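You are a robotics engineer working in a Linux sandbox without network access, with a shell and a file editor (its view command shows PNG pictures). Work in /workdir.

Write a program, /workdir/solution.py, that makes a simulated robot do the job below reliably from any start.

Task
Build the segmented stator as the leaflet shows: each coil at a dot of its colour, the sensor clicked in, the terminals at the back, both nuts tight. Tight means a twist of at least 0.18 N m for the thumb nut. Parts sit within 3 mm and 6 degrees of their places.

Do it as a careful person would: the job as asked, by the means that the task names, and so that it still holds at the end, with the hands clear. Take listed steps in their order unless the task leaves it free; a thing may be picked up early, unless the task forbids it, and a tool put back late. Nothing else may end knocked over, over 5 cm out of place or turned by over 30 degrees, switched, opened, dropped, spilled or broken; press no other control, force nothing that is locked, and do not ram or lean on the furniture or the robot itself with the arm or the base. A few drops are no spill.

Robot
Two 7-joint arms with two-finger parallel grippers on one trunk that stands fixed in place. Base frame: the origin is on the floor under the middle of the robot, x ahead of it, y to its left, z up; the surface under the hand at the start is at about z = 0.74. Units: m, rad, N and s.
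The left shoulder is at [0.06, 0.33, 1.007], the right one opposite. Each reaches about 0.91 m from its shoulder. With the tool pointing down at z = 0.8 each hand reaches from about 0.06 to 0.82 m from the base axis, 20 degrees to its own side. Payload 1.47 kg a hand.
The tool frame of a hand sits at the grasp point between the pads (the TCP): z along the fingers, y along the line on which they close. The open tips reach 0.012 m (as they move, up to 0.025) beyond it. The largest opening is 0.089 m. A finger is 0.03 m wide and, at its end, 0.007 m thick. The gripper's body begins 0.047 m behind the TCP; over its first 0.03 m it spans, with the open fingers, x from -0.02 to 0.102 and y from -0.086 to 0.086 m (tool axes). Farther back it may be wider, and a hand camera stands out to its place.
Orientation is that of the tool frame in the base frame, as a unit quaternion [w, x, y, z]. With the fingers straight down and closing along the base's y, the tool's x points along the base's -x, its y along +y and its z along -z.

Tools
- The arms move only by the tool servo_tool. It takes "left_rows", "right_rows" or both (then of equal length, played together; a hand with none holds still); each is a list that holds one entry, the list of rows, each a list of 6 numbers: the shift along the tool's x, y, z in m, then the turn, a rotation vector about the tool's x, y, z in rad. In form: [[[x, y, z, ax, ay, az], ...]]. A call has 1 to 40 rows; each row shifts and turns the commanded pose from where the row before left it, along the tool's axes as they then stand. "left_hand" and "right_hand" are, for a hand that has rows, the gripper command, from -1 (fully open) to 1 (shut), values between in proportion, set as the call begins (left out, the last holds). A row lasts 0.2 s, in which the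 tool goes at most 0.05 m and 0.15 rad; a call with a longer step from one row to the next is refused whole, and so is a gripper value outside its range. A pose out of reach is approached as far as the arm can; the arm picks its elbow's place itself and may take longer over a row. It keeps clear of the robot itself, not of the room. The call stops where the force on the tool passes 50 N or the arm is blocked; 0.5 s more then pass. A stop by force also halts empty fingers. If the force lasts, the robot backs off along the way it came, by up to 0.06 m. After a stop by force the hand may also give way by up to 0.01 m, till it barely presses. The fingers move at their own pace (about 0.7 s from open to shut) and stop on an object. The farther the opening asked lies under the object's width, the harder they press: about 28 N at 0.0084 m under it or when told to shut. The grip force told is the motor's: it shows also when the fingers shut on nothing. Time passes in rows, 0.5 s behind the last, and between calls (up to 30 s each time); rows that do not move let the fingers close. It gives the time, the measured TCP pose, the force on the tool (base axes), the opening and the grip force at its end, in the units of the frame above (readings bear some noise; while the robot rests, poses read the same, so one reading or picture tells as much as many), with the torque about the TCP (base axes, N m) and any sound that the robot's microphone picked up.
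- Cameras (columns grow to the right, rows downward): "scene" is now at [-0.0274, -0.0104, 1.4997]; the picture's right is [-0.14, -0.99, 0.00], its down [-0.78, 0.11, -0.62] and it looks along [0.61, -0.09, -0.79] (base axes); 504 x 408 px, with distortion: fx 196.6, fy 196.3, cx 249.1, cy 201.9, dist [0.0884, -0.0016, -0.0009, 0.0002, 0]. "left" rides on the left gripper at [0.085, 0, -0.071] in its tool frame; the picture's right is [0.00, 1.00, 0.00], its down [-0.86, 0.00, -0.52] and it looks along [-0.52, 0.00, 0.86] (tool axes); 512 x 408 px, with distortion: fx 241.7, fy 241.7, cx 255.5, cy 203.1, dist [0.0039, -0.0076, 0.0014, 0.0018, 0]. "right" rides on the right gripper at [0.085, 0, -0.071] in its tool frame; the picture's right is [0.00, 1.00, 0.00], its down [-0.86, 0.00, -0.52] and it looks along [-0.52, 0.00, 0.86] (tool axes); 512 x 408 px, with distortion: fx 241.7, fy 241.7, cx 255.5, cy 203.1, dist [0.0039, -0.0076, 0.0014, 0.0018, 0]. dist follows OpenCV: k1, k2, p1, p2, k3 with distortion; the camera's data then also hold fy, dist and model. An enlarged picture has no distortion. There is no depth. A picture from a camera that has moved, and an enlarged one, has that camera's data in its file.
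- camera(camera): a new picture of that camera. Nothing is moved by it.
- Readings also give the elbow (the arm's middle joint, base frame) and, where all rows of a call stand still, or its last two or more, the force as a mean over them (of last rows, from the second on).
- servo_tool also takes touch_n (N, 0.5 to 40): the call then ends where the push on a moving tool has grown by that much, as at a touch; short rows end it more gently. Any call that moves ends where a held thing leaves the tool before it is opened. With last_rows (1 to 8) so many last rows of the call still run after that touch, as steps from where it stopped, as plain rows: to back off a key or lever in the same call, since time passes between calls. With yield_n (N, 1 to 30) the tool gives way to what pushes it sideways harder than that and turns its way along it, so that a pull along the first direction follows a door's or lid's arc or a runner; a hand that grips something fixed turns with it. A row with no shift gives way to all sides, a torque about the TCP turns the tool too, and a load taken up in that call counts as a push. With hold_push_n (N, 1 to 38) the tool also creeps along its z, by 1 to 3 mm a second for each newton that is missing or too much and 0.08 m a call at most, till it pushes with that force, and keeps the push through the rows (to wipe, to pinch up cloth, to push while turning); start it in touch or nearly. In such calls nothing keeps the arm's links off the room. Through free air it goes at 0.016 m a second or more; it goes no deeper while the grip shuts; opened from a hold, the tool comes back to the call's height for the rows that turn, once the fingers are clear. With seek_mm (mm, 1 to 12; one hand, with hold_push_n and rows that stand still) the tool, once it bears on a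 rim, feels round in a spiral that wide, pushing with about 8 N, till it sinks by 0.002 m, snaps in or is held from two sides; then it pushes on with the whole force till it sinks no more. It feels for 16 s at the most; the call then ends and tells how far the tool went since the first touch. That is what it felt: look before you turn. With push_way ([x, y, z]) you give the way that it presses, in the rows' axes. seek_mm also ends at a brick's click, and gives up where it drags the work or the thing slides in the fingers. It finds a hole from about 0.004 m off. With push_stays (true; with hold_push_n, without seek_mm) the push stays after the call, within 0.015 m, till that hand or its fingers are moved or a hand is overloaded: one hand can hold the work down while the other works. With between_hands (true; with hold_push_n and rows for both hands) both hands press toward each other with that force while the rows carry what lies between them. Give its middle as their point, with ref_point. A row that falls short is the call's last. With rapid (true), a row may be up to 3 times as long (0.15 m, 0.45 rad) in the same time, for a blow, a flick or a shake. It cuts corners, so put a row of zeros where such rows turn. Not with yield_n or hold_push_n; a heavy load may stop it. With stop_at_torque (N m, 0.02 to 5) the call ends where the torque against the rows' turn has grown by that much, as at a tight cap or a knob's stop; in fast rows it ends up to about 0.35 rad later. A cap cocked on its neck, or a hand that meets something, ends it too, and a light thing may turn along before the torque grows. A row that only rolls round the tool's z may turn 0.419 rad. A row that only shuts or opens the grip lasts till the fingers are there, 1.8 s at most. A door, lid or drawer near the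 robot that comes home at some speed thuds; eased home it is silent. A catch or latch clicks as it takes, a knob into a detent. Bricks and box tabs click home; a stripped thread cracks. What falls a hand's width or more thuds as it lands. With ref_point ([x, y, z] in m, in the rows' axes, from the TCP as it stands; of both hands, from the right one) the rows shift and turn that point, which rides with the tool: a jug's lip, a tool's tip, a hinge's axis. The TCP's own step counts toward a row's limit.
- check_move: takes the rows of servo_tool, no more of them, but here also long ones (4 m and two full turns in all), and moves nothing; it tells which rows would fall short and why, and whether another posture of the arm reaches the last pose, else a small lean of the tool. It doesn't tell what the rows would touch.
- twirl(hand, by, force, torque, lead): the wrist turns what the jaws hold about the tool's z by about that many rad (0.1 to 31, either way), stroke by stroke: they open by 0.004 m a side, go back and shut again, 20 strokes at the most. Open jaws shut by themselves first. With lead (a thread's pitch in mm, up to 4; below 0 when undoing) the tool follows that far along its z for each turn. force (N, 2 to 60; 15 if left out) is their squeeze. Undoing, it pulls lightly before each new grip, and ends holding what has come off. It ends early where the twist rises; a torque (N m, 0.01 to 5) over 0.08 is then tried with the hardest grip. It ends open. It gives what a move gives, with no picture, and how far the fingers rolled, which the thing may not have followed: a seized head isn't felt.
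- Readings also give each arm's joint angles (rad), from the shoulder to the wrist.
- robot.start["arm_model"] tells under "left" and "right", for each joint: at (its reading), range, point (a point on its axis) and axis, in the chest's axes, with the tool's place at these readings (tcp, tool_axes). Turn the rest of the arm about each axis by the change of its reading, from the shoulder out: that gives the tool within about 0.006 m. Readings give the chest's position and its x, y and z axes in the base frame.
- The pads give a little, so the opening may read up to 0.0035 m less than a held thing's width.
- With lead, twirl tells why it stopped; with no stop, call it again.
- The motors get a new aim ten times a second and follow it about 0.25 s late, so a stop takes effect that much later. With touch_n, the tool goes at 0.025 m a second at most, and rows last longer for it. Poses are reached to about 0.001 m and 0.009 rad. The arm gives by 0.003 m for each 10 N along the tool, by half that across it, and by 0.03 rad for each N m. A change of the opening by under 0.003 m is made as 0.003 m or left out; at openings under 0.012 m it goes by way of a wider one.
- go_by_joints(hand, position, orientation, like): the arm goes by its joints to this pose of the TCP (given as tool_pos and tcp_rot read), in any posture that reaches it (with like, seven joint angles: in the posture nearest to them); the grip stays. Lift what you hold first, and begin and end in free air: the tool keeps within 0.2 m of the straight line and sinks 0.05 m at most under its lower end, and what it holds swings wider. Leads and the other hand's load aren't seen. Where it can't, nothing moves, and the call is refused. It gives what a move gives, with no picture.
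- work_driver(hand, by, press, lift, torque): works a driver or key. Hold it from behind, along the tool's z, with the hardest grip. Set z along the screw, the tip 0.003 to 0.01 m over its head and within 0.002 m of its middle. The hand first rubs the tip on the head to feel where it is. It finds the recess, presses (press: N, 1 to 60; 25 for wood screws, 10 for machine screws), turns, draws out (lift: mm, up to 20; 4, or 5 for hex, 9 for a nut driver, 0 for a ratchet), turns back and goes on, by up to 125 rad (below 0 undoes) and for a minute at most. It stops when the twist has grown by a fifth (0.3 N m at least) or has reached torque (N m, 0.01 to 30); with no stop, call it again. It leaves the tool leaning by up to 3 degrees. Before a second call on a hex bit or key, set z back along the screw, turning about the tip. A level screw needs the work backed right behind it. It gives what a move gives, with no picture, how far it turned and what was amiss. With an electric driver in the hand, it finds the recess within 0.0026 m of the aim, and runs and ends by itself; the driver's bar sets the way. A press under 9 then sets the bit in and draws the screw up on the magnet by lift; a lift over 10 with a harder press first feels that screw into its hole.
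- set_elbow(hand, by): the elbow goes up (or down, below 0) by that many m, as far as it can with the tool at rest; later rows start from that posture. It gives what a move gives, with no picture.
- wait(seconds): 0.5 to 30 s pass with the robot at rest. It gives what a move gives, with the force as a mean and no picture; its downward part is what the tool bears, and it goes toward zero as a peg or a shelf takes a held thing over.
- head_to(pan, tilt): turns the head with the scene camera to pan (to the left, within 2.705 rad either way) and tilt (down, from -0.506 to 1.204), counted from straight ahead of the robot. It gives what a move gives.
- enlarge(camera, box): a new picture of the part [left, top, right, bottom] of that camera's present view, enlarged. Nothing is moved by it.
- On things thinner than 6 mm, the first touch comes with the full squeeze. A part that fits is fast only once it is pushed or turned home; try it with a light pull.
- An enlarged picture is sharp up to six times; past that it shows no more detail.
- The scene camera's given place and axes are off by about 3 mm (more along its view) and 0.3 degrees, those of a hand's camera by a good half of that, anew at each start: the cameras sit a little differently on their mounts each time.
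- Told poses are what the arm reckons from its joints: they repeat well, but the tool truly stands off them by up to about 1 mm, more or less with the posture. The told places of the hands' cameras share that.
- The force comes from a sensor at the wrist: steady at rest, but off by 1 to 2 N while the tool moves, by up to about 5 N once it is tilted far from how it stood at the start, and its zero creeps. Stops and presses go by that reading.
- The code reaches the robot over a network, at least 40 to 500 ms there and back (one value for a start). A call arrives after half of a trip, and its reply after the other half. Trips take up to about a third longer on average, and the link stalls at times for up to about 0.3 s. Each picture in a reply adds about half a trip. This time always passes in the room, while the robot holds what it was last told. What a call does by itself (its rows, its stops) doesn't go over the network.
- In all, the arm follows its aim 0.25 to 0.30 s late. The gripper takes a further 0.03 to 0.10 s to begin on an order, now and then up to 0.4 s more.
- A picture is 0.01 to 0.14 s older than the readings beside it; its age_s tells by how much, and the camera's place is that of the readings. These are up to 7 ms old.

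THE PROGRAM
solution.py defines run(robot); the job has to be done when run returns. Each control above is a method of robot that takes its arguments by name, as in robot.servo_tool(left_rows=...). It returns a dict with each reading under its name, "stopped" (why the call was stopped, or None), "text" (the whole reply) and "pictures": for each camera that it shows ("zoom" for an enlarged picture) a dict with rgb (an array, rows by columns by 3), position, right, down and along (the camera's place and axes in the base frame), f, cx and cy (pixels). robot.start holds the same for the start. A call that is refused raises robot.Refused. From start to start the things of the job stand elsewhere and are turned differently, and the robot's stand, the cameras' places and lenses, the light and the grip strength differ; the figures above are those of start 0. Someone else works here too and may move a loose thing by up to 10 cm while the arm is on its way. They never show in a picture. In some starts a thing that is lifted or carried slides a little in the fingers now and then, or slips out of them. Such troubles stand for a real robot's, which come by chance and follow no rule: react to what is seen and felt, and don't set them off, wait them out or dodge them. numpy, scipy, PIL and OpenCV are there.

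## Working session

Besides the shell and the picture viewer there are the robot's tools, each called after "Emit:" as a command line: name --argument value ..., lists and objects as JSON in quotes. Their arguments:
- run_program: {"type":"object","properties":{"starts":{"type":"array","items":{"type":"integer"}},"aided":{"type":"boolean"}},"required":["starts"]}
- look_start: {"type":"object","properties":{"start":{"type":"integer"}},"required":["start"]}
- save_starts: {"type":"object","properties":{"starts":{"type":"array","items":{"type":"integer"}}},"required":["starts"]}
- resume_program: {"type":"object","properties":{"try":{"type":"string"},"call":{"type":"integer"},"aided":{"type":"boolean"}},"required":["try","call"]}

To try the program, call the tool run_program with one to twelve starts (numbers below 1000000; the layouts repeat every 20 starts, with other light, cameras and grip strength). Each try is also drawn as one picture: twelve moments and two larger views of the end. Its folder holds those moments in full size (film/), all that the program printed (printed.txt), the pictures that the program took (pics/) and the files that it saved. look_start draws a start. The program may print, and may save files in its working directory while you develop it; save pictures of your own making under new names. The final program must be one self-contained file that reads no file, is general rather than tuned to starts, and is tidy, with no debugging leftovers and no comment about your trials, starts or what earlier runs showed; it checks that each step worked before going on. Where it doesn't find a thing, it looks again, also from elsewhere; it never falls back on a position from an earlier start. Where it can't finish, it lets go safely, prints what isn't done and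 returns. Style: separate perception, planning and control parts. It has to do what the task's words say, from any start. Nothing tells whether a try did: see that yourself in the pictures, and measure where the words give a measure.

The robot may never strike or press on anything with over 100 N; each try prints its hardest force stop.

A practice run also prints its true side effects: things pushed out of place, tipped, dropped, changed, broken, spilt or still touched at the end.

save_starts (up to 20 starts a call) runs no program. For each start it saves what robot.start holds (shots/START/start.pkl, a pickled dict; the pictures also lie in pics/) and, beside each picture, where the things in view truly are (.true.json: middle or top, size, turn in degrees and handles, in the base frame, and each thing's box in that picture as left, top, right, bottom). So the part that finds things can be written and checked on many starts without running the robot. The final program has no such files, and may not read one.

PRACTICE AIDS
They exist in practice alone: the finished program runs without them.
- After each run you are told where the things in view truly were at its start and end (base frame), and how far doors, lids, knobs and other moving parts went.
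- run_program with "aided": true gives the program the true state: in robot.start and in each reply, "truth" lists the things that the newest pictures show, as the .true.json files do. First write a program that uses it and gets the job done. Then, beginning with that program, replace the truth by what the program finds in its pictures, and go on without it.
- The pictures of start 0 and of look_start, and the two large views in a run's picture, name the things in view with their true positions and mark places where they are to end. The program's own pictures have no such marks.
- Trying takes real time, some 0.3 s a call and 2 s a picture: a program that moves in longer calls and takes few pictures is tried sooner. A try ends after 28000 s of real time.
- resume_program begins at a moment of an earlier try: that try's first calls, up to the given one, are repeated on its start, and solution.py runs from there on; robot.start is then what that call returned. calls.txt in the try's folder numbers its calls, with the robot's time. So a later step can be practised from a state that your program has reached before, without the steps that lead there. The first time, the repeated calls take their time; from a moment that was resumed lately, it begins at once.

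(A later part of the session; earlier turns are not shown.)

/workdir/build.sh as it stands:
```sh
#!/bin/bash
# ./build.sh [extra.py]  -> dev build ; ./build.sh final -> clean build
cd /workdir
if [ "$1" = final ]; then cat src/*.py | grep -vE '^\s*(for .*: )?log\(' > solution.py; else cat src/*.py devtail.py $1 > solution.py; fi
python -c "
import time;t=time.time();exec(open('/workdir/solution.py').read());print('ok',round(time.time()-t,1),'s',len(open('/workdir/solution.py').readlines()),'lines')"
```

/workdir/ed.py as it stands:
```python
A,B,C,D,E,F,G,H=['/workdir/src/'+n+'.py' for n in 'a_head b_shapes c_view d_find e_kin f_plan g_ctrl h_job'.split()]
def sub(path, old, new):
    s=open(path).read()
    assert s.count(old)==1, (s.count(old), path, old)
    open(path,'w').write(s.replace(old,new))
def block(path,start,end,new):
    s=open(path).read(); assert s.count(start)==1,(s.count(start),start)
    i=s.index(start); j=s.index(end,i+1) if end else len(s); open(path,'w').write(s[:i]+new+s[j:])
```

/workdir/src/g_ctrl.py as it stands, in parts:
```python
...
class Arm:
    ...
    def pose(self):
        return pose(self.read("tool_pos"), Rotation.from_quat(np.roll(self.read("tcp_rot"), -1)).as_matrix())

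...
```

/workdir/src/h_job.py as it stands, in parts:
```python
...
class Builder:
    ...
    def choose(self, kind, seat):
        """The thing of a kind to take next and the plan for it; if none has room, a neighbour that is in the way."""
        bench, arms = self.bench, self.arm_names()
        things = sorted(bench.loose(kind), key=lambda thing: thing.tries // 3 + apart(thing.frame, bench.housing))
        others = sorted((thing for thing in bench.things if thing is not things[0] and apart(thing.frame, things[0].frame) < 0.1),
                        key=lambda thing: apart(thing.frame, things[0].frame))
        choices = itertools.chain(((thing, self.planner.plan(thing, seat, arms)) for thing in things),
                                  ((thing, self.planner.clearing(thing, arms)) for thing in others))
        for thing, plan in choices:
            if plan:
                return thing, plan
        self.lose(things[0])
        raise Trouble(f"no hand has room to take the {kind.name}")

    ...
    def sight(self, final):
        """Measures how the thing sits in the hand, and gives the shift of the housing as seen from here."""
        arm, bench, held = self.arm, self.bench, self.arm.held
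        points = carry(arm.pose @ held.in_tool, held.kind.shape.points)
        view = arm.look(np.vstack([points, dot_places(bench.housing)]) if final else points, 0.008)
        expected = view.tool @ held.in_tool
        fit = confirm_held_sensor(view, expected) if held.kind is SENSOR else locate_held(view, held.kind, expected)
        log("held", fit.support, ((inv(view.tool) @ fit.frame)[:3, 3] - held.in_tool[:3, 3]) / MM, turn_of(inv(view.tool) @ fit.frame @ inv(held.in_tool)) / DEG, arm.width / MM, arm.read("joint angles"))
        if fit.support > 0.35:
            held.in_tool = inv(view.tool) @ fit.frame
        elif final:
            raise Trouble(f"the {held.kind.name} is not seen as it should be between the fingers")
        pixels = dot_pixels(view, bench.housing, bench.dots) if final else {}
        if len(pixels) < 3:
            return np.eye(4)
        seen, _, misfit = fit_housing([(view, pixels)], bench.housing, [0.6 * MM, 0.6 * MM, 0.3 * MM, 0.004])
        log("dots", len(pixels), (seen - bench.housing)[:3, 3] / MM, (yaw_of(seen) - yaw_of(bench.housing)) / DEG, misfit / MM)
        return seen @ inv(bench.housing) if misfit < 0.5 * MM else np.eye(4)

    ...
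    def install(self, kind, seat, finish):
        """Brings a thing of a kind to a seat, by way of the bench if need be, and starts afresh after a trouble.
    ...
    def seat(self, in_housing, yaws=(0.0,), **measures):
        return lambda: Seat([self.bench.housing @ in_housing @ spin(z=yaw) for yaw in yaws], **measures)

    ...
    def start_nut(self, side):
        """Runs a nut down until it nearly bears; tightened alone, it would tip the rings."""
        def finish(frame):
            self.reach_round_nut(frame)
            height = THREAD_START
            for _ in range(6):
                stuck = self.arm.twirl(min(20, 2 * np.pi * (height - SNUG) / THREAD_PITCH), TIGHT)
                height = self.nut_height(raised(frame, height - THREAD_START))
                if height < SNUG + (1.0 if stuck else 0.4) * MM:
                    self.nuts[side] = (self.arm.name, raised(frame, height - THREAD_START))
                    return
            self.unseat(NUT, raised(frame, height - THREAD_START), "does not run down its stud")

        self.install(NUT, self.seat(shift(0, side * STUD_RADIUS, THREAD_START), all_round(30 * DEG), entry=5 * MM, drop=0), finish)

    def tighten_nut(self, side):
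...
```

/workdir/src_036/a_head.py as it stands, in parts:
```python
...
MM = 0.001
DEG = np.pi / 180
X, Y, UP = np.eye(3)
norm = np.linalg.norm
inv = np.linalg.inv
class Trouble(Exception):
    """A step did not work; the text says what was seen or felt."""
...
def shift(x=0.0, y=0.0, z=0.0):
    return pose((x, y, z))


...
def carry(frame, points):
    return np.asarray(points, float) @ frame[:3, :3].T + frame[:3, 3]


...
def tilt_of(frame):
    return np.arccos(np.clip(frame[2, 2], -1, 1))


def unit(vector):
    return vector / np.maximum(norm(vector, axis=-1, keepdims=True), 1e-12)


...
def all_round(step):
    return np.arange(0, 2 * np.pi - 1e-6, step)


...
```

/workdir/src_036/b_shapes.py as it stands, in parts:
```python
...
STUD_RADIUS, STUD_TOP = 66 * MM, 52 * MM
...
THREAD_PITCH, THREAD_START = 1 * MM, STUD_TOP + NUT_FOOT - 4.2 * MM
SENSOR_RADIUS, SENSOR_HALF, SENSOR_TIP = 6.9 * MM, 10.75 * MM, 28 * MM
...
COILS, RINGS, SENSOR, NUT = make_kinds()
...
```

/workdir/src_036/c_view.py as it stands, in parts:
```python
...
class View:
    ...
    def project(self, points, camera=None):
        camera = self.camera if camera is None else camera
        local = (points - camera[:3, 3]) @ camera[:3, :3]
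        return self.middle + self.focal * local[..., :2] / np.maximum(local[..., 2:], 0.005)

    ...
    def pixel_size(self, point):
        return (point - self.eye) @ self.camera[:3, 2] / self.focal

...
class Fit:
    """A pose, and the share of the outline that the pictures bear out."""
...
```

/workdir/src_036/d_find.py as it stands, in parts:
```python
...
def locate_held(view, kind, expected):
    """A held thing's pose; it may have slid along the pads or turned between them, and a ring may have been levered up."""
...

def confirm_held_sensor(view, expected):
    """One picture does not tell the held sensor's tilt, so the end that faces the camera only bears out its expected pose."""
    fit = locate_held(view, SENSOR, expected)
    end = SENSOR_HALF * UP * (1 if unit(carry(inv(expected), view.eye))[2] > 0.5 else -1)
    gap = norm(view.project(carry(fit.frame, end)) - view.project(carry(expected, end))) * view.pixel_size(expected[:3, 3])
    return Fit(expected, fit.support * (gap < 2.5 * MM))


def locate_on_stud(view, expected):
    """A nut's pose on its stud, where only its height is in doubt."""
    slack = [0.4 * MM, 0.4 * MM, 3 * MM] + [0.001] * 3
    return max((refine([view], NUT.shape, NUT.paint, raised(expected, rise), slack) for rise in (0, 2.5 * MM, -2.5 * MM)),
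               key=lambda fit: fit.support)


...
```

```bash
cd /workdir; cat src/a_head.py src/c_view.py
```

```text
"""Builds the segmented stator of the leaflet with two arms.

The file has five parts: shapes of the things, perception, planning, control
and the steps of the job. Lengths are in m, angles in rad, forces in N. A pose
is a 4 x 4 matrix in the base frame, and `a_in_b` is the pose of a in b's frame.
"""
import itertools
from dataclasses import dataclass, replace
from functools import cached_property, lru_cache, partial

import cv2
import numpy as np
from scipy import ndimage
from scipy.optimize import least_squares
from scipy.spatial import ConvexHull, KDTree
from scipy.spatial.transform import Rotation

MM = 0.001
DEG = np.pi / 180
X, Y, UP = np.eye(3)
norm = np.linalg.norm
inv = np.linalg.inv


class Trouble(Exception):
    """A step did not work; the text says what was seen or felt."""


def pose(place=(0, 0, 0), turn=(0, 0, 0)):
    """Pose from a place and a rotation vector or matrix."""
    matrix = np.eye(4)
    turn = np.asarray(turn, float)
    matrix[:3, :3] = turn if turn.ndim == 2 else cv2.Rodrigues(turn)[0]
    matrix[:3, 3] = place
    return matrix


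def shift(x=0.0, y=0.0, z=0.0):
    return pose((x, y, z))


def spin(x=0.0, y=0.0, z=0.0):
    return pose(turn=(x, y, z))


def level(place, yaw=0.0):
    return pose(place, (0, 0, yaw))


def raised(frame, height):
    return shift(z=height) @ frame


def carry(frame, points):
    return np.asarray(points, float) @ frame[:3, :3].T + frame[:3, 3]


def turn_of(frame):
    return Rotation.from_matrix(frame[:3, :3]).as_rotvec()


def yaw_of(frame):
    return np.arctan2(frame[1, 0] - frame[0, 1], frame[0, 0] + frame[1, 1])


def tilt_of(frame):
    return np.arccos(np.clip(frame[2, 2], -1, 1))


def unit(vector):
    return vector / np.maximum(norm(vector, axis=-1, keepdims=True), 1e-12)


def wrap(angle):
    return (angle + np.pi) % (2 * np.pi) - np.pi


def apart(a, b):
    """Level distance between two poses."""
    return norm(a[:2, 3] - b[:2, 3])


def heading(angle):
    return np.array([np.cos(angle), np.sin(angle), 0.0])


def all_round(step):
    return np.arange(0, 2 * np.pi - 1e-6, step)


def pointing(way):
    """A turn that brings z to a way."""
    return spin(z=np.arctan2(way[1], way[0])) @ spin(y=np.arctan2(norm(way[:2]), way[2]))


def tilts(step, widest):
    """Turns that bring z to all ways up to an angle from straight up, about a step apart."""
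    return [spin(z=yaw) @ spin(y=tilt) for tilt in np.arange(0, widest + 1e-6, step)
            for yaw in all_round(2 * np.pi / max(1, round(2 * np.pi * np.sin(tilt) / step)))]


def circle(radius, z=0.0, count=48, centre=(0, 0), start=0.0, end=2 * np.pi):
    angles = start + (end - start) * (np.arange(count) + 0.5) / count
    return np.c_[centre[0] + radius * np.cos(angles), centre[1] + radius * np.sin(angles), np.full(count, z)]


def lattice(*axes):
    return np.stack(np.meshgrid(*axes, indexing="ij"), -1).reshape(-1, len(axes)).astype(float)


DOWN = spin(y=np.pi)


# =============================================================================
# Perception: pictures, and the poses of things in them
# =============================================================================

# Weights of red, green and blue that make each paint stand out from the bench.
PAINTS = {"red": (1.0, -1.8, 0.8), "yellow": (-0.2, 1.0, -1.0), "blue": (-1.0, 0.0, 1.0),
          "green": (-1.0, 1.1, -0.1), "brass": (1.3, 0.0, -1.7), "black": (-0.4, -0.4, -0.4)}
# Each paint's hue and how far that strays, in degrees, and its least saturation.
HUES = {"red": (357, 13, 0.4), "yellow": (48, 12, 0.5), "blue": (222, 25, 0.45), "green": (135, 30, 0.35), "brass": (38, 12, 0.42)}
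TABLE_COLOUR = np.array([168.0, 156.0, 130.0])


def painted(rgb, paint):
    """Which of some colours are a paint."""
    hue, saturation, value = np.moveaxis(cv2.cvtColor(np.atleast_3d(np.float32(rgb)), cv2.COLOR_RGB2HSV), -1, 0)
    if paint == "black":
        return (value < 95) & (saturation < 0.35)
    if paint == "grey":
        return (value >= 95) & (saturation < 0.16)
    middle, spread, palest = HUES[paint]
    return (np.abs(wrap((hue - middle) * DEG)) < spread * DEG) & (saturation > palest) & (value > 40)


def hidden_by(solids, eye, points, margin=0.0):
    """Which points have a solid, grown by a margin, between them and the eye."""
    hidden = np.zeros(len(points), bool)
    rays = eye - points
    for planes in solids:
        heights = points @ planes[:, :3].T + planes[:, 3] - margin
        slopes = rays @ planes[:, :3].T
        crossings = -heights / np.where(np.abs(slopes) < 1e-12, 1e-12, slopes)
        enter = np.where(slopes < 0, crossings, 0).max(axis=1)
        leave = np.where(slopes >= 0, crossings, 1).min(axis=1)
        hidden |= (enter < leave) & (leave > 0)
    return hidden


def sample(image, pixels):
    """An image's values at pixels, which OpenCV wants in rows of a limited length."""
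    count = pixels.size // 2
    rows = np.zeros((count // 256 + 1, 256, 2), np.float32)
    rows.reshape(-1, 2)[:count] = pixels.reshape(-1, 2)
    values = cv2.remap(image, rows, None, cv2.INTER_LINEAR, borderMode=cv2.BORDER_REPLICATE)
    return values.reshape((-1,) + image.shape[2:])[:count].reshape(pixels.shape[:-1] + image.shape[2:])


@dataclass
class Map:
    """A picture laid onto a plane: colours, places and which cells are seen. Rows run along the plane's x."""
    rgb: np.ndarray
    places: np.ndarray
    seen: np.ndarray
    step: float

    def peaks(self, score, least, spacing):
        """The places and scores of a score's summits, the highest first."""
        score = np.where(self.seen, score, 0)
        summits = (score > least) & (score == ndimage.maximum_filter(score, int(spacing / self.step)))
        order = np.argsort(-score[summits])
        return list(zip(self.places[summits][order], score[summits][order]))

    def filtered(self, image, points, weights=1.0):
        """For each cell, the weighted mean of an image at points around it."""
        cells = np.round(points[:, :2] / self.step).astype(int)
        reach = np.abs(cells).max()
        kernel = np.zeros((2 * reach + 1, 2 * reach + 1), np.float32)
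        np.add.at(kernel, tuple((cells + reach).T), weights / len(points))
        return cv2.filter2D(np.float32(image * self.seen), -1, kernel, borderType=cv2.BORDER_CONSTANT)


class View:
    """An enlarged picture of a hand's camera. `screens` are the solids that hide a part of it, the hand's at first."""

    def __init__(self, picture, mount, width, correction=np.eye(4), gains=1.0):
        self.raw = np.asarray(picture["rgb"], np.float32)
        self.focal = picture["f"]
        self.middle = np.array([picture["cx"], picture["cy"]])
        self.size = np.array(self.raw.shape[1::-1])
        self.told = camera_pose(picture)
        self.tool = self.told @ inv(mount)
        self.screens = [planes @ inv(self.tool) for planes in hand_shape(round(width, 4)).solids[:-2]]
        self.correct(correction, gains)

    def correct(self, correction, gains):
        self.rgb = (self.raw * gains).astype(np.float32)
        self.camera = self.told @ correction
        self.eye = self.camera[:3, 3]
        self.fields = {}

    def project(self, points, camera=None):
        camera = self.camera if camera is None else camera
        local = (points - camera[:3, 3]) @ camera[:3, :3]
        return self.middle + self.focal * local[..., :2] / np.maximum(local[..., 2:], 0.005)

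    def on_level(self, pixels, z):
        """Where the rays of pixels meet a height."""
        pixels = np.asarray(pixels, float)
        rays = np.concatenate([(pixels - self.middle) / self.focal, np.ones_like(pixels[..., :1])], -1) @ self.camera[:3, :3].T
        return self.eye + rays * (z - self.eye[2]) / np.minimum(rays[..., 2:], -1e-3)

    def pixel_size(self, point):
        return (point - self.eye) @ self.camera[:3, 2] / self.focal

    def shows(self, points, margin=1.5 * MM):
        points = np.atleast_2d(points)
        pixels = self.project(points)
        inside = np.all((pixels > 3) & (pixels < self.size - 4), axis=1)
        return inside & ~hidden_by(self.screens, self.eye, points, margin)

    def colours(self, points):
        return sample(self.field("colour"), self.project(points))

    def field(self, paint):
        """The picture as the strength of a paint, or in colour for a thing without one."""
        if paint not in self.fields:
            image = self.rgb @ np.float32(PAINTS[paint]) if paint in PAINTS else self.rgb
            self.fields[paint] = cv2.GaussianBlur(image, (0, 0), 0.8)
        return self.fields[paint]

    def mask(self, paint):
        """The picture as 1 where it shows a paint, and as a little under 0 elsewhere."""
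        if ("mask", paint) not in self.fields:
            self.fields["mask", paint] = np.where(painted(self.field("colour"), paint), 1.0, -0.6).astype(np.float32)
        return self.fields["mask", paint]

    def ahead(self, z):
        """The level pose at a height that the view is aimed at."""
        return level(self.on_level(self.middle, z))

    def map(self, plane, half=0.39, step=1.5 * MM):
        span = np.arange(-round(half / step), round(half / step) + 1) * step
        places = carry(plane, lattice(span, span, [0])).reshape(len(span), len(span), 3)
        coarse = places[::4, ::4]
        seen = self.shows(coarse.reshape(-1, 3), 3 * MM).reshape(coarse.shape[:2])
        seen = ndimage.binary_erosion(seen, border_value=1).repeat(4, 0).repeat(4, 1)[:len(span), :len(span)]
        return Map(self.colours(places), places, seen, step)


def camera_pose(picture):
    axes = np.array([picture["right"], picture["down"], picture["along"]], float).T
    return pose(picture["position"], Rotation.from_matrix(axes).as_matrix())


def outline(view, shape, frame, creases=False):
    """The edge points of a thing at a pose that a view shows.

    Gives their places in the thing's frame, their pixels and the picture's
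    way out of the thing at each.
    """
    eye = carry(inv(frame), view.eye)
    edges = shape.edges
    facing = np.einsum("nij,nj->ni", edges[:, 6:].reshape(-1, 2, 3), eye - edges[:, :3]) > 0
    keep = facing[:, 0] != facing[:, 1]
    if creases:
        keep |= facing[:, 0] & (np.sum(edges[:, 6:9] * edges[:, 9:], axis=1) < 0.5)
    edges = edges[keep & (norm(np.cross(edges[:, 3:6], unit(eye - edges[:, :3])), axis=1) > 0.3)]
    out = unit(edges[:, 6:9] + edges[:, 9:])
    places = carry(frame, edges[:, :3])
    seen = ~hidden_by(shape.solids, eye, edges[:, :3] + 0.3 * MM * out) & view.shows(places, 1.0 * MM)
    edges, out, places = edges[seen], out[seen], places[seen]
    pixels = view.project(places)
    ways = unit(view.project(carry(frame, edges[:, :3] + 0.1 * MM * edges[:, 3:6])) - pixels)
    across = ways[:, ::-1] * (1, -1)
    outward = view.project(carry(frame, edges[:, :3] + 0.1 * MM * out)) - pixels
    across *= np.where(np.sum(across * outward, axis=1) < 0, -1, 1)[:, None]
    return edges[:, :3], pixels, across


def find_edges(view, paint, pixels, across, reach):
    """For each edge point, how far out the likeliest edge lies (pixels) and how sharp it is."""
    offsets = np.arange(-np.ceil(reach) - 2, np.ceil(reach) + 2.1, 0.5)
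    along = across[:, ::-1] * (1, -1)
    lines = pixels[:, None] + across[:, None] * offsets[None, :, None]
    image = view.field(paint)
    profile = sum(sample(image, lines + side * along[:, None]) for side in (-1.5, 0, 1.5)) / 3
    drop = profile[:, :-4] - profile[:, 4:]
    drop = drop if paint in PAINTS else norm(drop, axis=-1)
    offsets = offsets[2:-2]
    peak = (drop[:, 1:-1] >= drop[:, :-2]) & (drop[:, 1:-1] > drop[:, 2:])
    liking = np.sqrt(np.maximum(drop[:, 1:-1], 0)) * peak * np.exp(-0.5 * (offsets[1:-1] / (0.6 * reach)) ** 2)
    best, rows = liking.argmax(axis=1) + 1, np.arange(len(drop))
    before, at, after = drop[rows, best - 1], drop[rows, best], drop[rows, best + 1]
    between = np.clip(0.5 * (before - after) / np.minimum(before - 2 * at + after, -1e-6), -0.5, 0.5)
    return offsets[best] + 0.5 * between, np.where(liking.max(axis=1) > 0, at, 0)


@dataclass
class Fit:
    """A pose, and the share of the outline that the pictures bear out."""
    frame: np.ndarray
    support: float = 0.0


def refine(views, shape, paint, frame, slack, reach=3 * MM):
    """Draws a pose onto the edges in the views.

    `slack` is how far the pose may be off: along the base's three axes, then
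    round them. All views but the last may slip a little, as the arm's reckoning does.
    """
    start, faint = frame, 5.0
    slack = np.r_[slack, np.full(2 * len(views) - 2, 0.3 * MM), 1e-6, 1e-6]
    slips = np.zeros((len(views), 2))
    fit = Fit(frame)
    for narrowing in (1.0, 1.0, 0.7, 0.5, 0.35, 0.25, 0.15, 0.1, 0.1):
        jacobians, gaps, weights, agreeing = [], [], [], []
        for number, view in enumerate(views):
            places, pixels, across = outline(view, shape, frame, paint not in PAINTS)
            if len(places) < 8:
                continue
            size = view.pixel_size(frame[:3, 3])
            span = max(2.5, narrowing * reach / size, 2 * shape.roughness / size)
            gap, sharpness = find_edges(view, paint, pixels + slips[number] / size, across, span)
            arms = places @ frame[:3, :3].T
            jacobian = np.zeros((len(places), len(slack)))
            for column, move in enumerate([*np.eye(3), *(np.cross(axis, arms) for axis in np.eye(3))]):
                jacobian[:, column] = np.sum((view.project(arms + frame[:3, 3] + 1e-5 * move) - pixels) * across, axis=1) / 1e-5
            jacobian[:, 6 + 2 * number:8 + 2 * number] = across / size
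            jacobians.append(jacobian)
            gaps.append(gap)
            weights.append(np.clip((sharpness - faint) / (3 * faint), 0, 1) / (1 + (gap / (0.35 * span)) ** 2) ** 2)
            agreeing.append((sharpness > faint) & (np.abs(gap) < max(1.0, shape.roughness / size)))
        if not gaps:
            return Fit(frame)
        jacobian, gap, weight = np.vstack(jacobians), np.concatenate(gaps), 0.3 * np.concatenate(weights)
        drift = np.r_[frame[:3, 3] - start[:3, 3], turn_of(frame @ inv(start)), slips.ravel()]
        step = np.linalg.solve(jacobian.T * weight @ jacobian + np.diag(slack ** -2.0),
                               jacobian.T @ (weight * gap) - drift / slack ** 2)
        frame = pose(frame[:3, 3] + step[:3], spin(*step[3:6])[:3, :3] @ frame[:3, :3])
        slips += step[6:].reshape(-1, 2)
        fit = Fit(frame, min(np.concatenate(agreeing).mean(), agreeing[-1].mean() + 0.1))
    return fit
```

```bash
cd /workdir; cat t28.py; cat x_nut.py; cat t29.py; cat devtail.py | head -80
```

```text
import sys,re,glob,numpy as np
for d in sorted(glob.glob('/workdir/runs/%s*'%sys.argv[1])):
    print('==',d[-12:]); grid={}
    def flush():
        if grid:
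            print('    '+'  |  '.join(' '.join(grid.get((x,y),' ') for x in range(-2,3)) for y in range(-2,3)), ' ins:',[k for k,v in grid.items() if v=='O'], np.round(np.mean(got,axis=0),1) if got else '')
            grid.clear(); got.clear()
    got=[]
    for l in open(d+'/log.txt'):
        h,_,t=l.strip().partition('] '); w=t.split()
        if not w: continue
        n=[float(x) for x in re.findall(r'-?\d+\.?\d*',t)]
        if w[0]=='P':
            ok=w[-1]=='None' or n[4]<1.8
            grid[(int(n[0]),int(n[1]))]='O' if ok else w[-1]
            if ok: got.append(n[2:4])
        else:
            if w[0] in('PROBE','SEEK','TROUBLE','FAILED','found'): flush()
            if w[0]=='PROBE': print('  PROBE',w[1],'x',np.round(n[0:2],1),'fit',np.round(n[2:5],1),'off',np.round(n[5:7],1))
            if w[0]=='SEEK': print('  ',t[:70],'|',t.split('|')[1][:150].replace('stopped in row 2','').replace('the commanded pose is now the measured one',''))
            if w[0] in('TROUBLE','FAILED','found'): print('  ',t[:120])
class Enough(Exception): pass
_put=Builder.put
def _probe(self,seat):
    arm=self.arm; held=arm.held
    if not seat.final: return _put(self,seat)
    frame,height=self.placing(seat)
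    prior=held.in_tool.copy()
    self.carry_over(frame@inv(held.in_tool))
    base=frame@inv(prior)
    def look():
        held.in_tool=prior
        arm.go(raised(base,seat.entry+8*MM+held.sag)); offset=self.sight(True); fitted=held.in_tool; held.in_tool=prior
        log('PROBE',arm.name,'tool x',base[:2,0],'fit',(carry(base@fitted,-NUT_FOOT*UP)-carry(frame,-NUT_FOOT*UP))/MM,'offset',(offset@frame-frame)[:3,3]/MM,'at',frame[:3,3]*1000)
    look()
    def probe(dx,dy):
        tool=shift(dx*MM,dy*MM)@base
        arm.go(raised(tool,9*MM))
        arm.feel(raised(tool,0.5*MM),3,[raised(tool,h*MM) for h in range(8,1,-1)])
        st=self.link.reading['stopped']
        log('P',dx,dy,'to',(arm.pose-base)[:3,3]/MM,arm.read('wrist_force'),st and st.split()[3])
        arm.go(raised(tool,9*MM))
    pts=sorted(lattice(np.arange(-2,3),np.arange(-2,3)).tolist(),key=lambda p:norm(p))[:21]
    for dx,dy in pts: probe(dx,dy)
    look()
    for dx,dy in ((0,0),(2.5,0),(0,-2.5),(-2.5,1.5)):
        tool=shift(dx*MM,dy*MM)@base
        arm.go(raised(tool,8*MM))
        r=self.link.call('servo_tool',**{arm.name+'_rows':[[[0.0]*6]*2]},hold_push_n=6,seek_mm=4)
        arm.aim=arm.pose
        log('SEEK',dx,dy,'to',(arm.pose-base)[:3,3]/MM,arm.width/MM,arm.read('wrist_force'),'|',' '.join(l for l in r['text'].splitlines() if not any(l.startswith(k) for k in ('left_','right_','chest','head','clock','left joints','right joints','truth')))[:400])
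        arm.go(raised(arm.aim,14*MM-(arm.pose-base)[2,3]),step=0.01)
        look()
    raise Enough()
Builder.put=_probe
def run(robot):
    b=Builder(robot); b.prepare()
    for n in range(3):
        log('STEP','nut%d'%n,b)
        try: b.start_nut(1 if n%2==0 else -1)
        except Enough: pass
        except Trouble as t: log('FAILED',t)
        try: b.free_the_hand()
        except Trouble as t: log('FAILED aside',t)
    b.stand_back()
_print=print
def print(*a): pass
from dev import *
import re
rows=[]
for d in sorted(glob.glob('/workdir/runs/036*')+glob.glob('/workdir/runs/030*')):
    L=open(d+'/log.txt').read().splitlines(); run=d.split('/')[-1]
    dots=pickle.load(open(d+'/state_red_coil_in_slot_4.pkl','rb'))['dots'] if _os.path.exists(d+'/state_red_coil_in_slot_4.pkl') else None
    for i,l in enumerate(L):
        if ' grip ' in l and ' ring ' in l:
            seq=[]
            for m in L[i+1:]:
                w=m.split('] ',1)[1].split()[0] if m.startswith('[') else ''
                if w in('late','then'): continue
                if w not in('held','dots','put'): break
                seq.append(m)
            if w!='seated': continue
            puts=[s for s in seq if '] put' in s]; h=[s for s in seq if '] held' in s][0]
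            vi=int(re.search(r'v(\d+)',h)[1]); v=RV(run,vi); H=v.d['housing']
            px=dot_pixels(v,H,dots); off=np.zeros(3); yaw=0
            if px:
                seen,_,mis=fit_housing([(v,px)],H,[0.6*MM,0.6*MM,0.3*MM,0.004]); off=(seen-H)[:3,3]/MM
            n=[float(x) for x in re.findall(r'-?\d+\.?\d*',h.split('held')[1])]
            fitshift=v.tool[:3,:3]@np.array(n[1:4])
            last=[float(x) for x in re.findall(r'-?\d+\.?\d*',puts[-1].split('put')[1])]
            rows.append((len(puts),len(px)))
            if len(puts)>1: print(run[-3:],vi,v.d['held'][0],v.d['arm'],'puts',len(puts),'dots',len(px),off[:2].round(1),'fit',fitshift.round(1),'dyaw',n[6],'tilt',n[4:6],'ok at',last[:2],'pose',last[-2:], 'ringyaw', round(yaw_of(v.tool@v.d['held'][1])/DEG))
rows=np.array(rows); print(len(rows),'puts hist',np.bincount(rows[:,0]),'dots hist',np.bincount(rows[:,1]))
for k in range(4): print(k,(rows[np.minimum(rows[:,1],3)==k,0]>1).mean())


# ---- DEV ONLY
ALL_KINDS = [*RINGS.values(), *COILS.values(), SENSOR, NUT]
import pickle as _pickle, os as _os, time as _time
_LOG=open('log.txt','a') if '/runs/' in _os.getcwd() else None
_STATE={'clock':0,'views':0,'calls':0}
def _fmt(x):
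    if isinstance(x,np.ndarray) and x.shape==(4,4): return '<%s y%.1f t%.1f>'%((x[:3,3]*1000).round(1).tolist(),yaw_of(x)/DEG,tilt_of(x)/DEG)
    if isinstance(x,np.ndarray): return str(x.astype(float).round(4 if x.size==3 and np.abs(x).max()<1 and x[-1]>0.7 else 2).tolist())
    if isinstance(x,(float,np.floating)): return '%.4f'%x if 0.7<x<0.9 else '%.2f'%x
    return str(x)
def log(*a):
    if a[0]=='TROUBLE' and _LOG: save_state(_STATE['b'],'t%d'%_STATE['calls'],False)
    if a[0]=='STEP':
        _STATE['b']=a[2]
        if _LOG: save_state(a[2],a[1].replace(' ','_'))
        return
    line='[%.0f c%d v%d] '%(_STATE['clock'],_STATE['calls'],_STATE['views']-1)+' '.join(_fmt(x) for x in a)
    if _LOG: _LOG.write(line+'\n'); _LOG.flush()
    else: print(line)
_call=Link.call
def _logged_call(self,control,**kw):
    try: r=_call(self,control,**kw)
    finally: _STATE['calls']+=1
    _STATE['clock']=r.get('clock',_STATE['clock'])
    if control=='enlarge': _STATE['pic']=r['pictures']['zoom']
    if _LOG:
        with open('texts.txt','a') as f: f.write('== c%d %s %s\n%s\n'%(_STATE['calls'],control,{k:(v if 'rows' not in k else len(v[0])) for k,v in kw.items()},r['text']))
    return r
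Link.call=_logged_call
_look=Arm.look
def _logged_look(self,*a,**kw):
    v=_look(self,*a,**kw)
    if _LOG:
        h=self.held
        _pickle.dump(dict(pic=_STATE['pic'],mount=self.mount,width=self.width,correction=self.correction,gains=self.gains,arm=self.name,housing=self.housing,held=h and (h.kind.name,h.in_tool,h.width)),open('v%d.pkl'%_STATE['views'],'wb'))
    _STATE['views']+=1
    return v
Arm.look=_logged_look
def save_state(b,name,say=True):
    be=b.bench
    _pickle.dump(dict(calls=_STATE['calls'],arm=b.arm.name,arms={n:dict(correction=a.correction,gains=a.gains,housing=a.housing,aim=a.aim,mount=a.mount,lens={k:v for k,v in a.lens.items()},kin=dict(a.kinematics.__dict__,solved={})) for n,a in b.arms.items()},
        housing=be.housing,dots=be.dots,seated=[(k.name,f) for k,f in be.seated],things=[(t.kind.name,t.frame,t.support) for t in be.things],vacated=[(t.kind.name,t.frame,t.support) for t in be.vacated],post=be.post,misses=be.misses,nuts=b.nuts,bare=be.bare),open('state_%s.pkl'%name,'wb'))
    if say: log('STATE',name)
def load_state(robot,path):
    d=_pickle.load(open(path,'rb')); K={k.name:k for k in ALL_KINDS}
    b=Builder.__new__(Builder); b.link=Link(robot); b.arms={}
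    for n,x in d['arms'].items():
        a=Arm.__new__(Arm); a.link=b.link; a.name=n; a.held=None; k=Kinematics.__new__(Kinematics); k.solved={}; k.barred=[]; k.__dict__.update(x.pop('kin')); k.other_shoulder=k.shoulder*(1,-1,1); a.kinematics=k; a.__dict__.update(x); b.arms[n]=a
    be=b.bench=Bench(); be.housing=d['housing']; be.dots=d['dots']; be.seated=[(K[n],f) for n,f in d['seated']]; be.things=[Thing(K[n],be.settled(K[n],f),s) for n,f,s in d["things"]]; be.post=d['post']; be.misses=d.get('misses',[]); be.vacated=[Thing(K[n],f,s) for n,f,s in d.get('vacated',[])]; be.bare=d['bare']
    b.planner=Planner(be,{n:a.kinematics for n,a in b.arms.items()}); b.arm=b.arms[d['arm']]; b.lost_at=None; b.nuts=d.get('nuts',{}); _STATE['calls']=d['calls']
    return b
```

```bash
cd /workdir; cat src/g_ctrl.py
```

```text
# =============================================================================
# Control: the link to the robot, and the moves and the camera of one arm
# =============================================================================

WIDE_OPEN = 0.0888
# How far the arm is sent past a touch for each newton of push.
GIVE = 0.85 * MM
# How far off the wrist's force may read when the hand is level.
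LEAN_ERROR = 5


class Link:
    """Calls the robot and keeps its newest readings and the sounds that it hears."""

    def __init__(self, robot):
        self.robot = robot
        self.reading = dict(robot.start)
        self.heard = []

    def call(self, control, **arguments):
        try:
            reply = getattr(self.robot, control)(**arguments)
        except self.robot.Refused as refusal:
            raise Trouble(f"{control} was refused: {refusal}") from None
        self.reading.update(reply)
        self.heard += [line for line in reply["text"].splitlines() if line.startswith("heard")]
        return reply


class Arm:
    """`aim` is the pose last commanded, from which the robot counts its rows."""

    def __init__(self, link, name):
        self.link, self.name = link, name
        self.kinematics = Kinematics(link.reading, name)
        self.lens = link.reading["pictures"][name]
        self.mount = inv(self.pose) @ camera_pose(self.lens)
        self.correction, self.gains = np.eye(4), np.ones(3)
        self.housing = None
        self.aim = self.pose
        self.held = None

    def read(self, what):
        return np.array(self.link.reading[f"{self.name}_{what}"], float)

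    @property
    def pose(self):
        return pose(self.read("tool_pos"), Rotation.from_quat(np.roll(self.read("tcp_rot"), -1)).as_matrix())

    @property
    def joints(self):
        return self.read("joint angles")

    @property
    def awry(self):
        """Whether the elbow has swung aside from the posture that moves are planned in."""
        return abs(self.joints[2]) > 0.4

    @property
    def width(self):
        return float(np.clip(self.read("width"), 0, WIDE_OPEN))

    @property
    def grips(self):
        """Whether the thing that the hand took still keeps the fingers apart."""
        return self.width > 0.6 * self.held.width

    def is_at(self, target, slack):
        return norm(self.pose[:3, 3] - target[:3, 3]) < slack and norm(turn_of(inv(self.pose) @ target)) < 10 * slack

    def rows_to(self, target, step):
        change = inv(self.aim) @ target
        turn = turn_of(change)
        count = int(max(1, np.ceil(norm(change[:3, 3]) / step), np.ceil(norm(turn) / 0.145)))
        rows = [np.r_[change[:3, 3] @ spin(*(turn * i / count))[:3, :3], turn] / count for i in range(count)]
        self.aim = target
        return [row.tolist() for row in rows]

    def move(self, *targets, step=0.03, width=None, rest=0, **options):
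        """Goes straight from pose to pose, and gives why it stopped short, or None."""
        rows = [row for target in targets for row in self.rows_to(target, step)] + [[0.0] * 6] * rest
        if width is not None:
            options[f"{self.name}_hand"] = float(np.clip(1 - 2 * width / WIDE_OPEN, -1, 1))
        for first in range(0, len(rows), 40):
            reply = self.link.call("servo_tool", **{f"{self.name}_rows": [rows[first:first + 40]]}, **options)
            stopped = reply["stopped"] or ("out of reach" if "hand out of reach" in reply["text"] else None)
            if stopped:
                self.aim = self.pose
            if self.held and not self.grips:
                raise Trouble(f"the {self.held.kind.name} has left the fingers")
            if stopped:
                return stopped
        return None

    def go(self, *targets, **options):
        """A move that has to arrive, or nearly so where the arm's reach ends."""
        stopped = self.move(*targets, **options)
        if stopped and not (stopped == "out of reach" and targets and self.is_at(targets[-1], 5 * MM)):
            raise Trouble(f"the {self.name} hand was stopped: {stopped}")

    def set_fingers(self, width):
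        self.move(width=width, rest=1)

    def feel(self, target, force, by=()):
        """Shifts slowly toward a pose, by way of others, until something pushes back, and gives the height that is left."""
        corners = [each[:3, 3] for each in (self.aim, *by, target)]
        stopped = self.move(*by, target, step=4 * MM, touch_n=force + LEAN_ERROR * (1 - target[2, 2] ** 2))
        if stopped and "on the row's line" in stopped:
            line = np.linspace(corners[:-1], corners[1:], 300).reshape(-1, 3)
            self.aim = pose(line[norm(line - self.pose[:3, 3], axis=1).argmin()], target[:3, :3])
        return self.pose[2, 3] - target[2, 3]

    def swing(self, way, width=None, step=0.048):
        """Goes along a way through free air, and makes sure that it has come to its end."""
        target = way[-1]
        if not self.move(*way, step=step, width=width) and not self.is_at(target, 1.5 * MM):
            self.go(rest=2)
        if not self.is_at(target, 1.5 * MM):
            log("late", (self.pose - target)[:3, 3] / MM)
            self.aim = self.pose
            if not self.is_at(target, 5 * MM):
                self.kinematics.barred.append(target)
                raise Trouble(f"the {self.name} hand did not get to {target[:3, 3].round(3)}")
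            self.go(target)
            log("then", (self.pose - target)[:3, 3] / MM)

    def swing_to(self, target, width=None):
        self.swing(self.kinematics.way_between(self.aim, target, self.joints[6]), width)

    def repose(self, target):
        """Goes by the joints, ending with the elbow up, and tells whether the robot found a way."""
        quaternion = np.roll(Rotation.from_matrix(target[:3, :3]).as_quat(), 1)
        try:
            reply = self.link.call("go_by_joints", hand=self.name, position=target[:3, 3].tolist(),
                                   orientation=quaternion.tolist(), like=self.kinematics.solve(target).tolist())
        except Trouble:
            return False
        self.aim = self.pose if reply["stopped"] else target
        return not reply["stopped"]

    def twirl(self, angle, torque):
        """Screws down what is between the fingers, and tells whether the twist rose to the torque."""
        reply = self.link.call("twirl", hand=self.name, by=float(np.clip(angle, 0.1, 31)), torque=torque, lead=THREAD_PITCH / MM)
        self.aim, self.held = self.pose, None
        log("twirl", angle, self.pose, reply["stopped"], " ".join(reply["text"].split("head pan")[1].splitlines()[1:3]))
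        return "rose to the torque" in (reply["stopped"] or "")

    def look(self, points=None, margin=0.0):
        """An enlarged picture that takes in some points, or all that the camera sees."""
        middle = np.array([self.lens["cx"], self.lens["cy"]])
        limit = np.array(self.lens["rgb"].shape[1::-1]) - 4
        low, high = np.array([4, 4]), limit
        if points is not None:
            local = carry(inv(self.pose @ self.mount), points)
            depth = np.maximum(local[:, 2:], 0.03)
            pixels, spare = middle + self.lens["f"] * local[:, :2] / depth, self.lens["f"] * margin / depth
            low, high = np.clip((pixels - spare).min(axis=0), 4, limit), np.clip((pixels + spare).max(axis=0), 4, limit)
            half = np.minimum(max(45, *((high - low) / (2, 1.6))) * np.array([1, 0.8]), (limit - 4) / 2)
            centre = np.clip((low + high) / 2, 4 + half, limit - half)
            low, high = centre - half, centre + half
        reply = self.link.call("enlarge", camera=self.name, box=[int(round(side)) for side in (*low, *high)])
        return View(reply["pictures"]["zoom"], self.mount, self.width, self.correction, self.gains)
```

```bash
cd /workdir; cat > /tmp/e.py <<'EOF'
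from ed import *
block(D,'def confirm_held_sensor','def locate_on_stud','''def confirm_held_sensor(view, fit, expected):
    """One picture does not tell the held sensor's tilt, so the end that faces the camera only bears out its expected pose."""
    end = SENSOR_HALF * UP * (1 if unit(carry(inv(expected), view.eye))[2] > 0.5 else -1)
    gap = norm(view.project(carry(fit.frame, end)) - view.project(carry(expected, end))) * view.pixel_size(expected[:3, 3])
    return Fit(expected, fit.support * (gap < 2.5 * MM))


def confirm_held_nut(view, fit, expected):
    """One picture does not tell the held nut's distance, so it has only slid along the fingers if that explains what is seen."""
    slides = np.arange(-8, 8, 0.1)[:, None] * MM * view.tool[:3, 2]
    gaps = norm(view.project(expected[:3, 3] + slides) - view.project(fit.frame[:3, 3]), axis=1) * view.pixel_size(expected[:3, 3])
    explained = gaps.min() < 1.5 * MM and tilt_of(inv(expected) @ fit.frame) < 5 * DEG
    return Fit(shift(*slides[gaps.argmin()]) @ expected, fit.support) if explained else fit


def sight_held(view, kind, expected):
    fit = locate_held(view, kind, expected)
    if kind is SENSOR:
        return confirm_held_sensor(view, fit, expected)
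    return confirm_held_nut(view, fit, expected) if kind is NUT else fit


''')
sub(H,'''        expected = view.tool @ held.in_tool
        fit = confirm_held_sensor(view, expected) if held.kind is SENSOR else locate_held(view, held.kind, expected)
''','''        fit = sight_held(view, held.kind, view.tool @ held.in_tool)
''')
sub(H,'''        self.install(NUT, self.seat(shift(0, side * STUD_RADIUS, THREAD_START), all_round(30 * DEG), entry=5 * MM, drop=0), finish)
''','''        measures = dict(play=1.2 * MM, entry=5 * MM, drop=0)
        self.install(NUT, self.seat(shift(0, side * STUD_RADIUS, THREAD_START), all_round(30 * DEG), **measures), finish)
''')
sub(H,'''        others = sorted((thing for thing in bench.things if thing is not things[0]''','''        if not things:
            raise Trouble(f"no loose {kind.name} is known")
        others = sorted((thing for thing in bench.things if thing is not things[0]''')
EOF
python /tmp/e.py; ./build.sh; sed -i 's/^import re$/import re,os as _os/' t29.py; python t29.py; sed -n 1,60p src/f_plan.py
```

```text
ok 1.0 s 2447 lines
402 70 red ring right puts 4 dots 2 [-0.4  0.3] fit [-1.8  0.5  0.2] dyaw -0.32 tilt [0.49, -0.37] ok at [-0.8, 0.0] pose [-0.19, 0.02] ringyaw 0
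415 80 grey ring right puts 2 dots 3 [-0.2 -0.2] fit [-0.8 -1.1  0.2] dyaw 0.2 tilt [0.11, 0.0] ok at [0.0, 0.0] pose [-0.36, -0.2] ringyaw 180
418 83 yellow ring right puts 5 dots 2 [0.2 0.5] fit [1.5 1.2 0.4] dyaw -0.7 tilt [0.16, -0.4] ok at [0.0, 0.0] pose [0.28, 1.03] ringyaw 1
418 92 grey ring right puts 5 dots 2 [0.2 0.5] fit [0.3 1.  0.3] dyaw 0.33 tilt [0.13, 0.04] ok at [0.0, 0.0] pose [0.06, 0.92] ringyaw -179
539 124 red ring right puts 6 dots 2 [-0.1 -0.2] fit [ 0.2  1.8 -0.3] dyaw -0.23 tilt [0.89, -0.25] ok at [0.0, 0.8] pose [-0.49, -0.04] ringyaw 0
563 72 yellow ring right puts 10 dots 1 [-0.  0.] fit [-0.7 -1.   0.4] dyaw 0.9732 tilt [-0.1502, -0.2188] ok at [-0.8, -0.8] pose [-0.02, 0.24] ringyaw 0
563 78 blue ring right puts 7 dots 1 [ 0.2 -0.2] fit [-1.2 -1.4  0.4] dyaw -1.16 tilt [0.2, -0.26] ok at [0.0, -0.8] pose [-0.09, -0.06] ringyaw 0
90 puts hist [ 0 83  1  0  1  2  1  1  0  0  1] dots hist [ 0 12 22 44  7  5]
0 nan
1 0.16666666666666666
2 0.18181818181818182
3 0.017857142857142856


# Heights over the bench: over everything on it, over the loose parts alone, and over the small round ones alone.
CRUISE, SKIM, LOW_SKIM = 120 * MM, 62 * MM, 30 * MM
RELEASE = 5 * MM
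RAIL_HEIGHT, TRAY_HEIGHT = 14 * MM, 4 * MM


def clearance(tool, width, points):
    """About how far the hand at a pose keeps from some points."""
    local = carry(inv(tool), points)
    hand = hand_shape(round(width, 4))
    local = local[np.all((local > hand.corners.min(axis=0) - 0.01) & (local < hand.corners.max(axis=0) + 0.01), axis=1)]
    if not len(local):
        return 0.01
    return min((local @ planes[:, :3].T + planes[:, 3]).max(axis=1).min() for planes in hand.solids)


def hand_bottom(tool, width):
    return carry(tool, hand_shape(round(width, 4)).corners)[:, 2].min()


def stays_over(tool, width, floor):
    """Whether the hand at a pose comes from above, by 18 degrees at least, and keeps over a height."""
    return tool[2, 2] < -0.3 and hand_bottom(tool, width) > floor + 0.6 * MM


def crowding(room):
    return max(0.0, 4 * MM - room) / (1.5 * MM)


def firm(picks):
    return [pick for pick in picks if pick[2] < 10]


def likeness(tool, other):
    """From 1 for two poses of the fingers that are the same to 0."""
    off = inv(tool) @ other
    return np.exp(-(norm(off[:3, 3]) / (25 * MM)) ** 2 - (2 - off[2, 2] - abs(off[1, 1])) / 0.07)


def rail_risk(height):
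    """The cost of finger tips at a height by a ring: they are safe over the rack's rails, or where the ring hangs below them."""
    return 0.0 if height > RAIL_HEIGHT - 1.5 * MM else 0.5 + abs(height - 6 * MM) / (2 * MM)


@dataclass
class Seat:
    """The poses that a thing may end in, its play in them, and three heights over them.

    At `entry` it first meets anything, up to `drop` it may be let go for want
    of room, and up to `proud` it counts as in if it stops there twice.
    """
    frames: list
    play: float = 0.8 * MM
    entry: float = 0.0
    drop: float = 2 * MM
    proud: float = 3 * MM
    final: bool = True
/workdir/t29.py:27: RuntimeWarning: Mean of empty slice.
  for k in range(4): print(k,(rows[np.minimum(rows[:,1],3)==k,0]>1).mean())
numpy/_core/_methods.py:144: RuntimeWarning: invalid value encountered in scalar divide
  ret = ret.dtype.type(ret / rcount)
```

```bash
cd /workdir; cat > /tmp/e.py <<'EOF'
from ed import *
sub(H,"        if len(pixels) < 3:\n","        if len(pixels) < 2:\n")
EOF
python /tmp/e.py; ./build.sh; cp -r src src_038; cat sm.py
```

```text
ok 0.7 s 2447 lines
import sys,re,glob,numpy as np
for run in sys.argv[1:]:
  for d in sorted(glob.glob('/workdir/runs/%s*'%run)):
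    try: L=open(d+'/log.txt').read().splitlines()
    except FileNotFoundError: continue
    print('==',d.split('/')[-1],L[-1][:22]); step=''; nputs=0; out=[]
    for l in L:
        h,_,t=l.partition('] '); w=t.split()
        if not w or not h.startswith('['): continue
        n=[float(x) for x in re.findall(r'-?\d+\.?\d*',t)]
        if w[0]=='STATE':
            if nputs>1: print('  ',step,'puts',nputs)
            step=w[1]; nputs=0
        elif w[0]=='put': nputs+=1
        elif w[0] in('TROUBLE','found','DROP','FAILED'): print('  ',h+']',step,t[:150])
        elif w[0]=='cal' and n[-1]!=None and float(re.search(r'\] (\S+) \[\d+,',t).group(1))>0.3: print('  ',t[:200])
        elif w[0]=='held' and (n[0]<0.55 or max(map(abs,n[1:4]))>2.2 or max(map(abs,n[4:7]))>2.5): print('  ',h+']',step,t.split(' [')[0],n[1:8])
        elif w[0]=='seen' and float(t.split('> ')[1].split()[0])<0.62: print('  ',h+']',step,t[:110])
        elif w[0]=='seated' and (n[0]<0.55 or max(map(abs,n[1:4]))>2): print('  ',h+']',t[:110])
        elif w[0]=='press' and abs(n[0])>0.9: print('  ',h+']',step,t[:60])
        elif w[0]=='nut': out.append(t[4:])
    if nputs>1: print('  ',step,'puts',nputs)
    if out: print('   nuts:',' | '.join(out))
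    T=open(d+'/texts.txt').read(); print('   heard:',re.findall(r'heard: (.*)',T))
```

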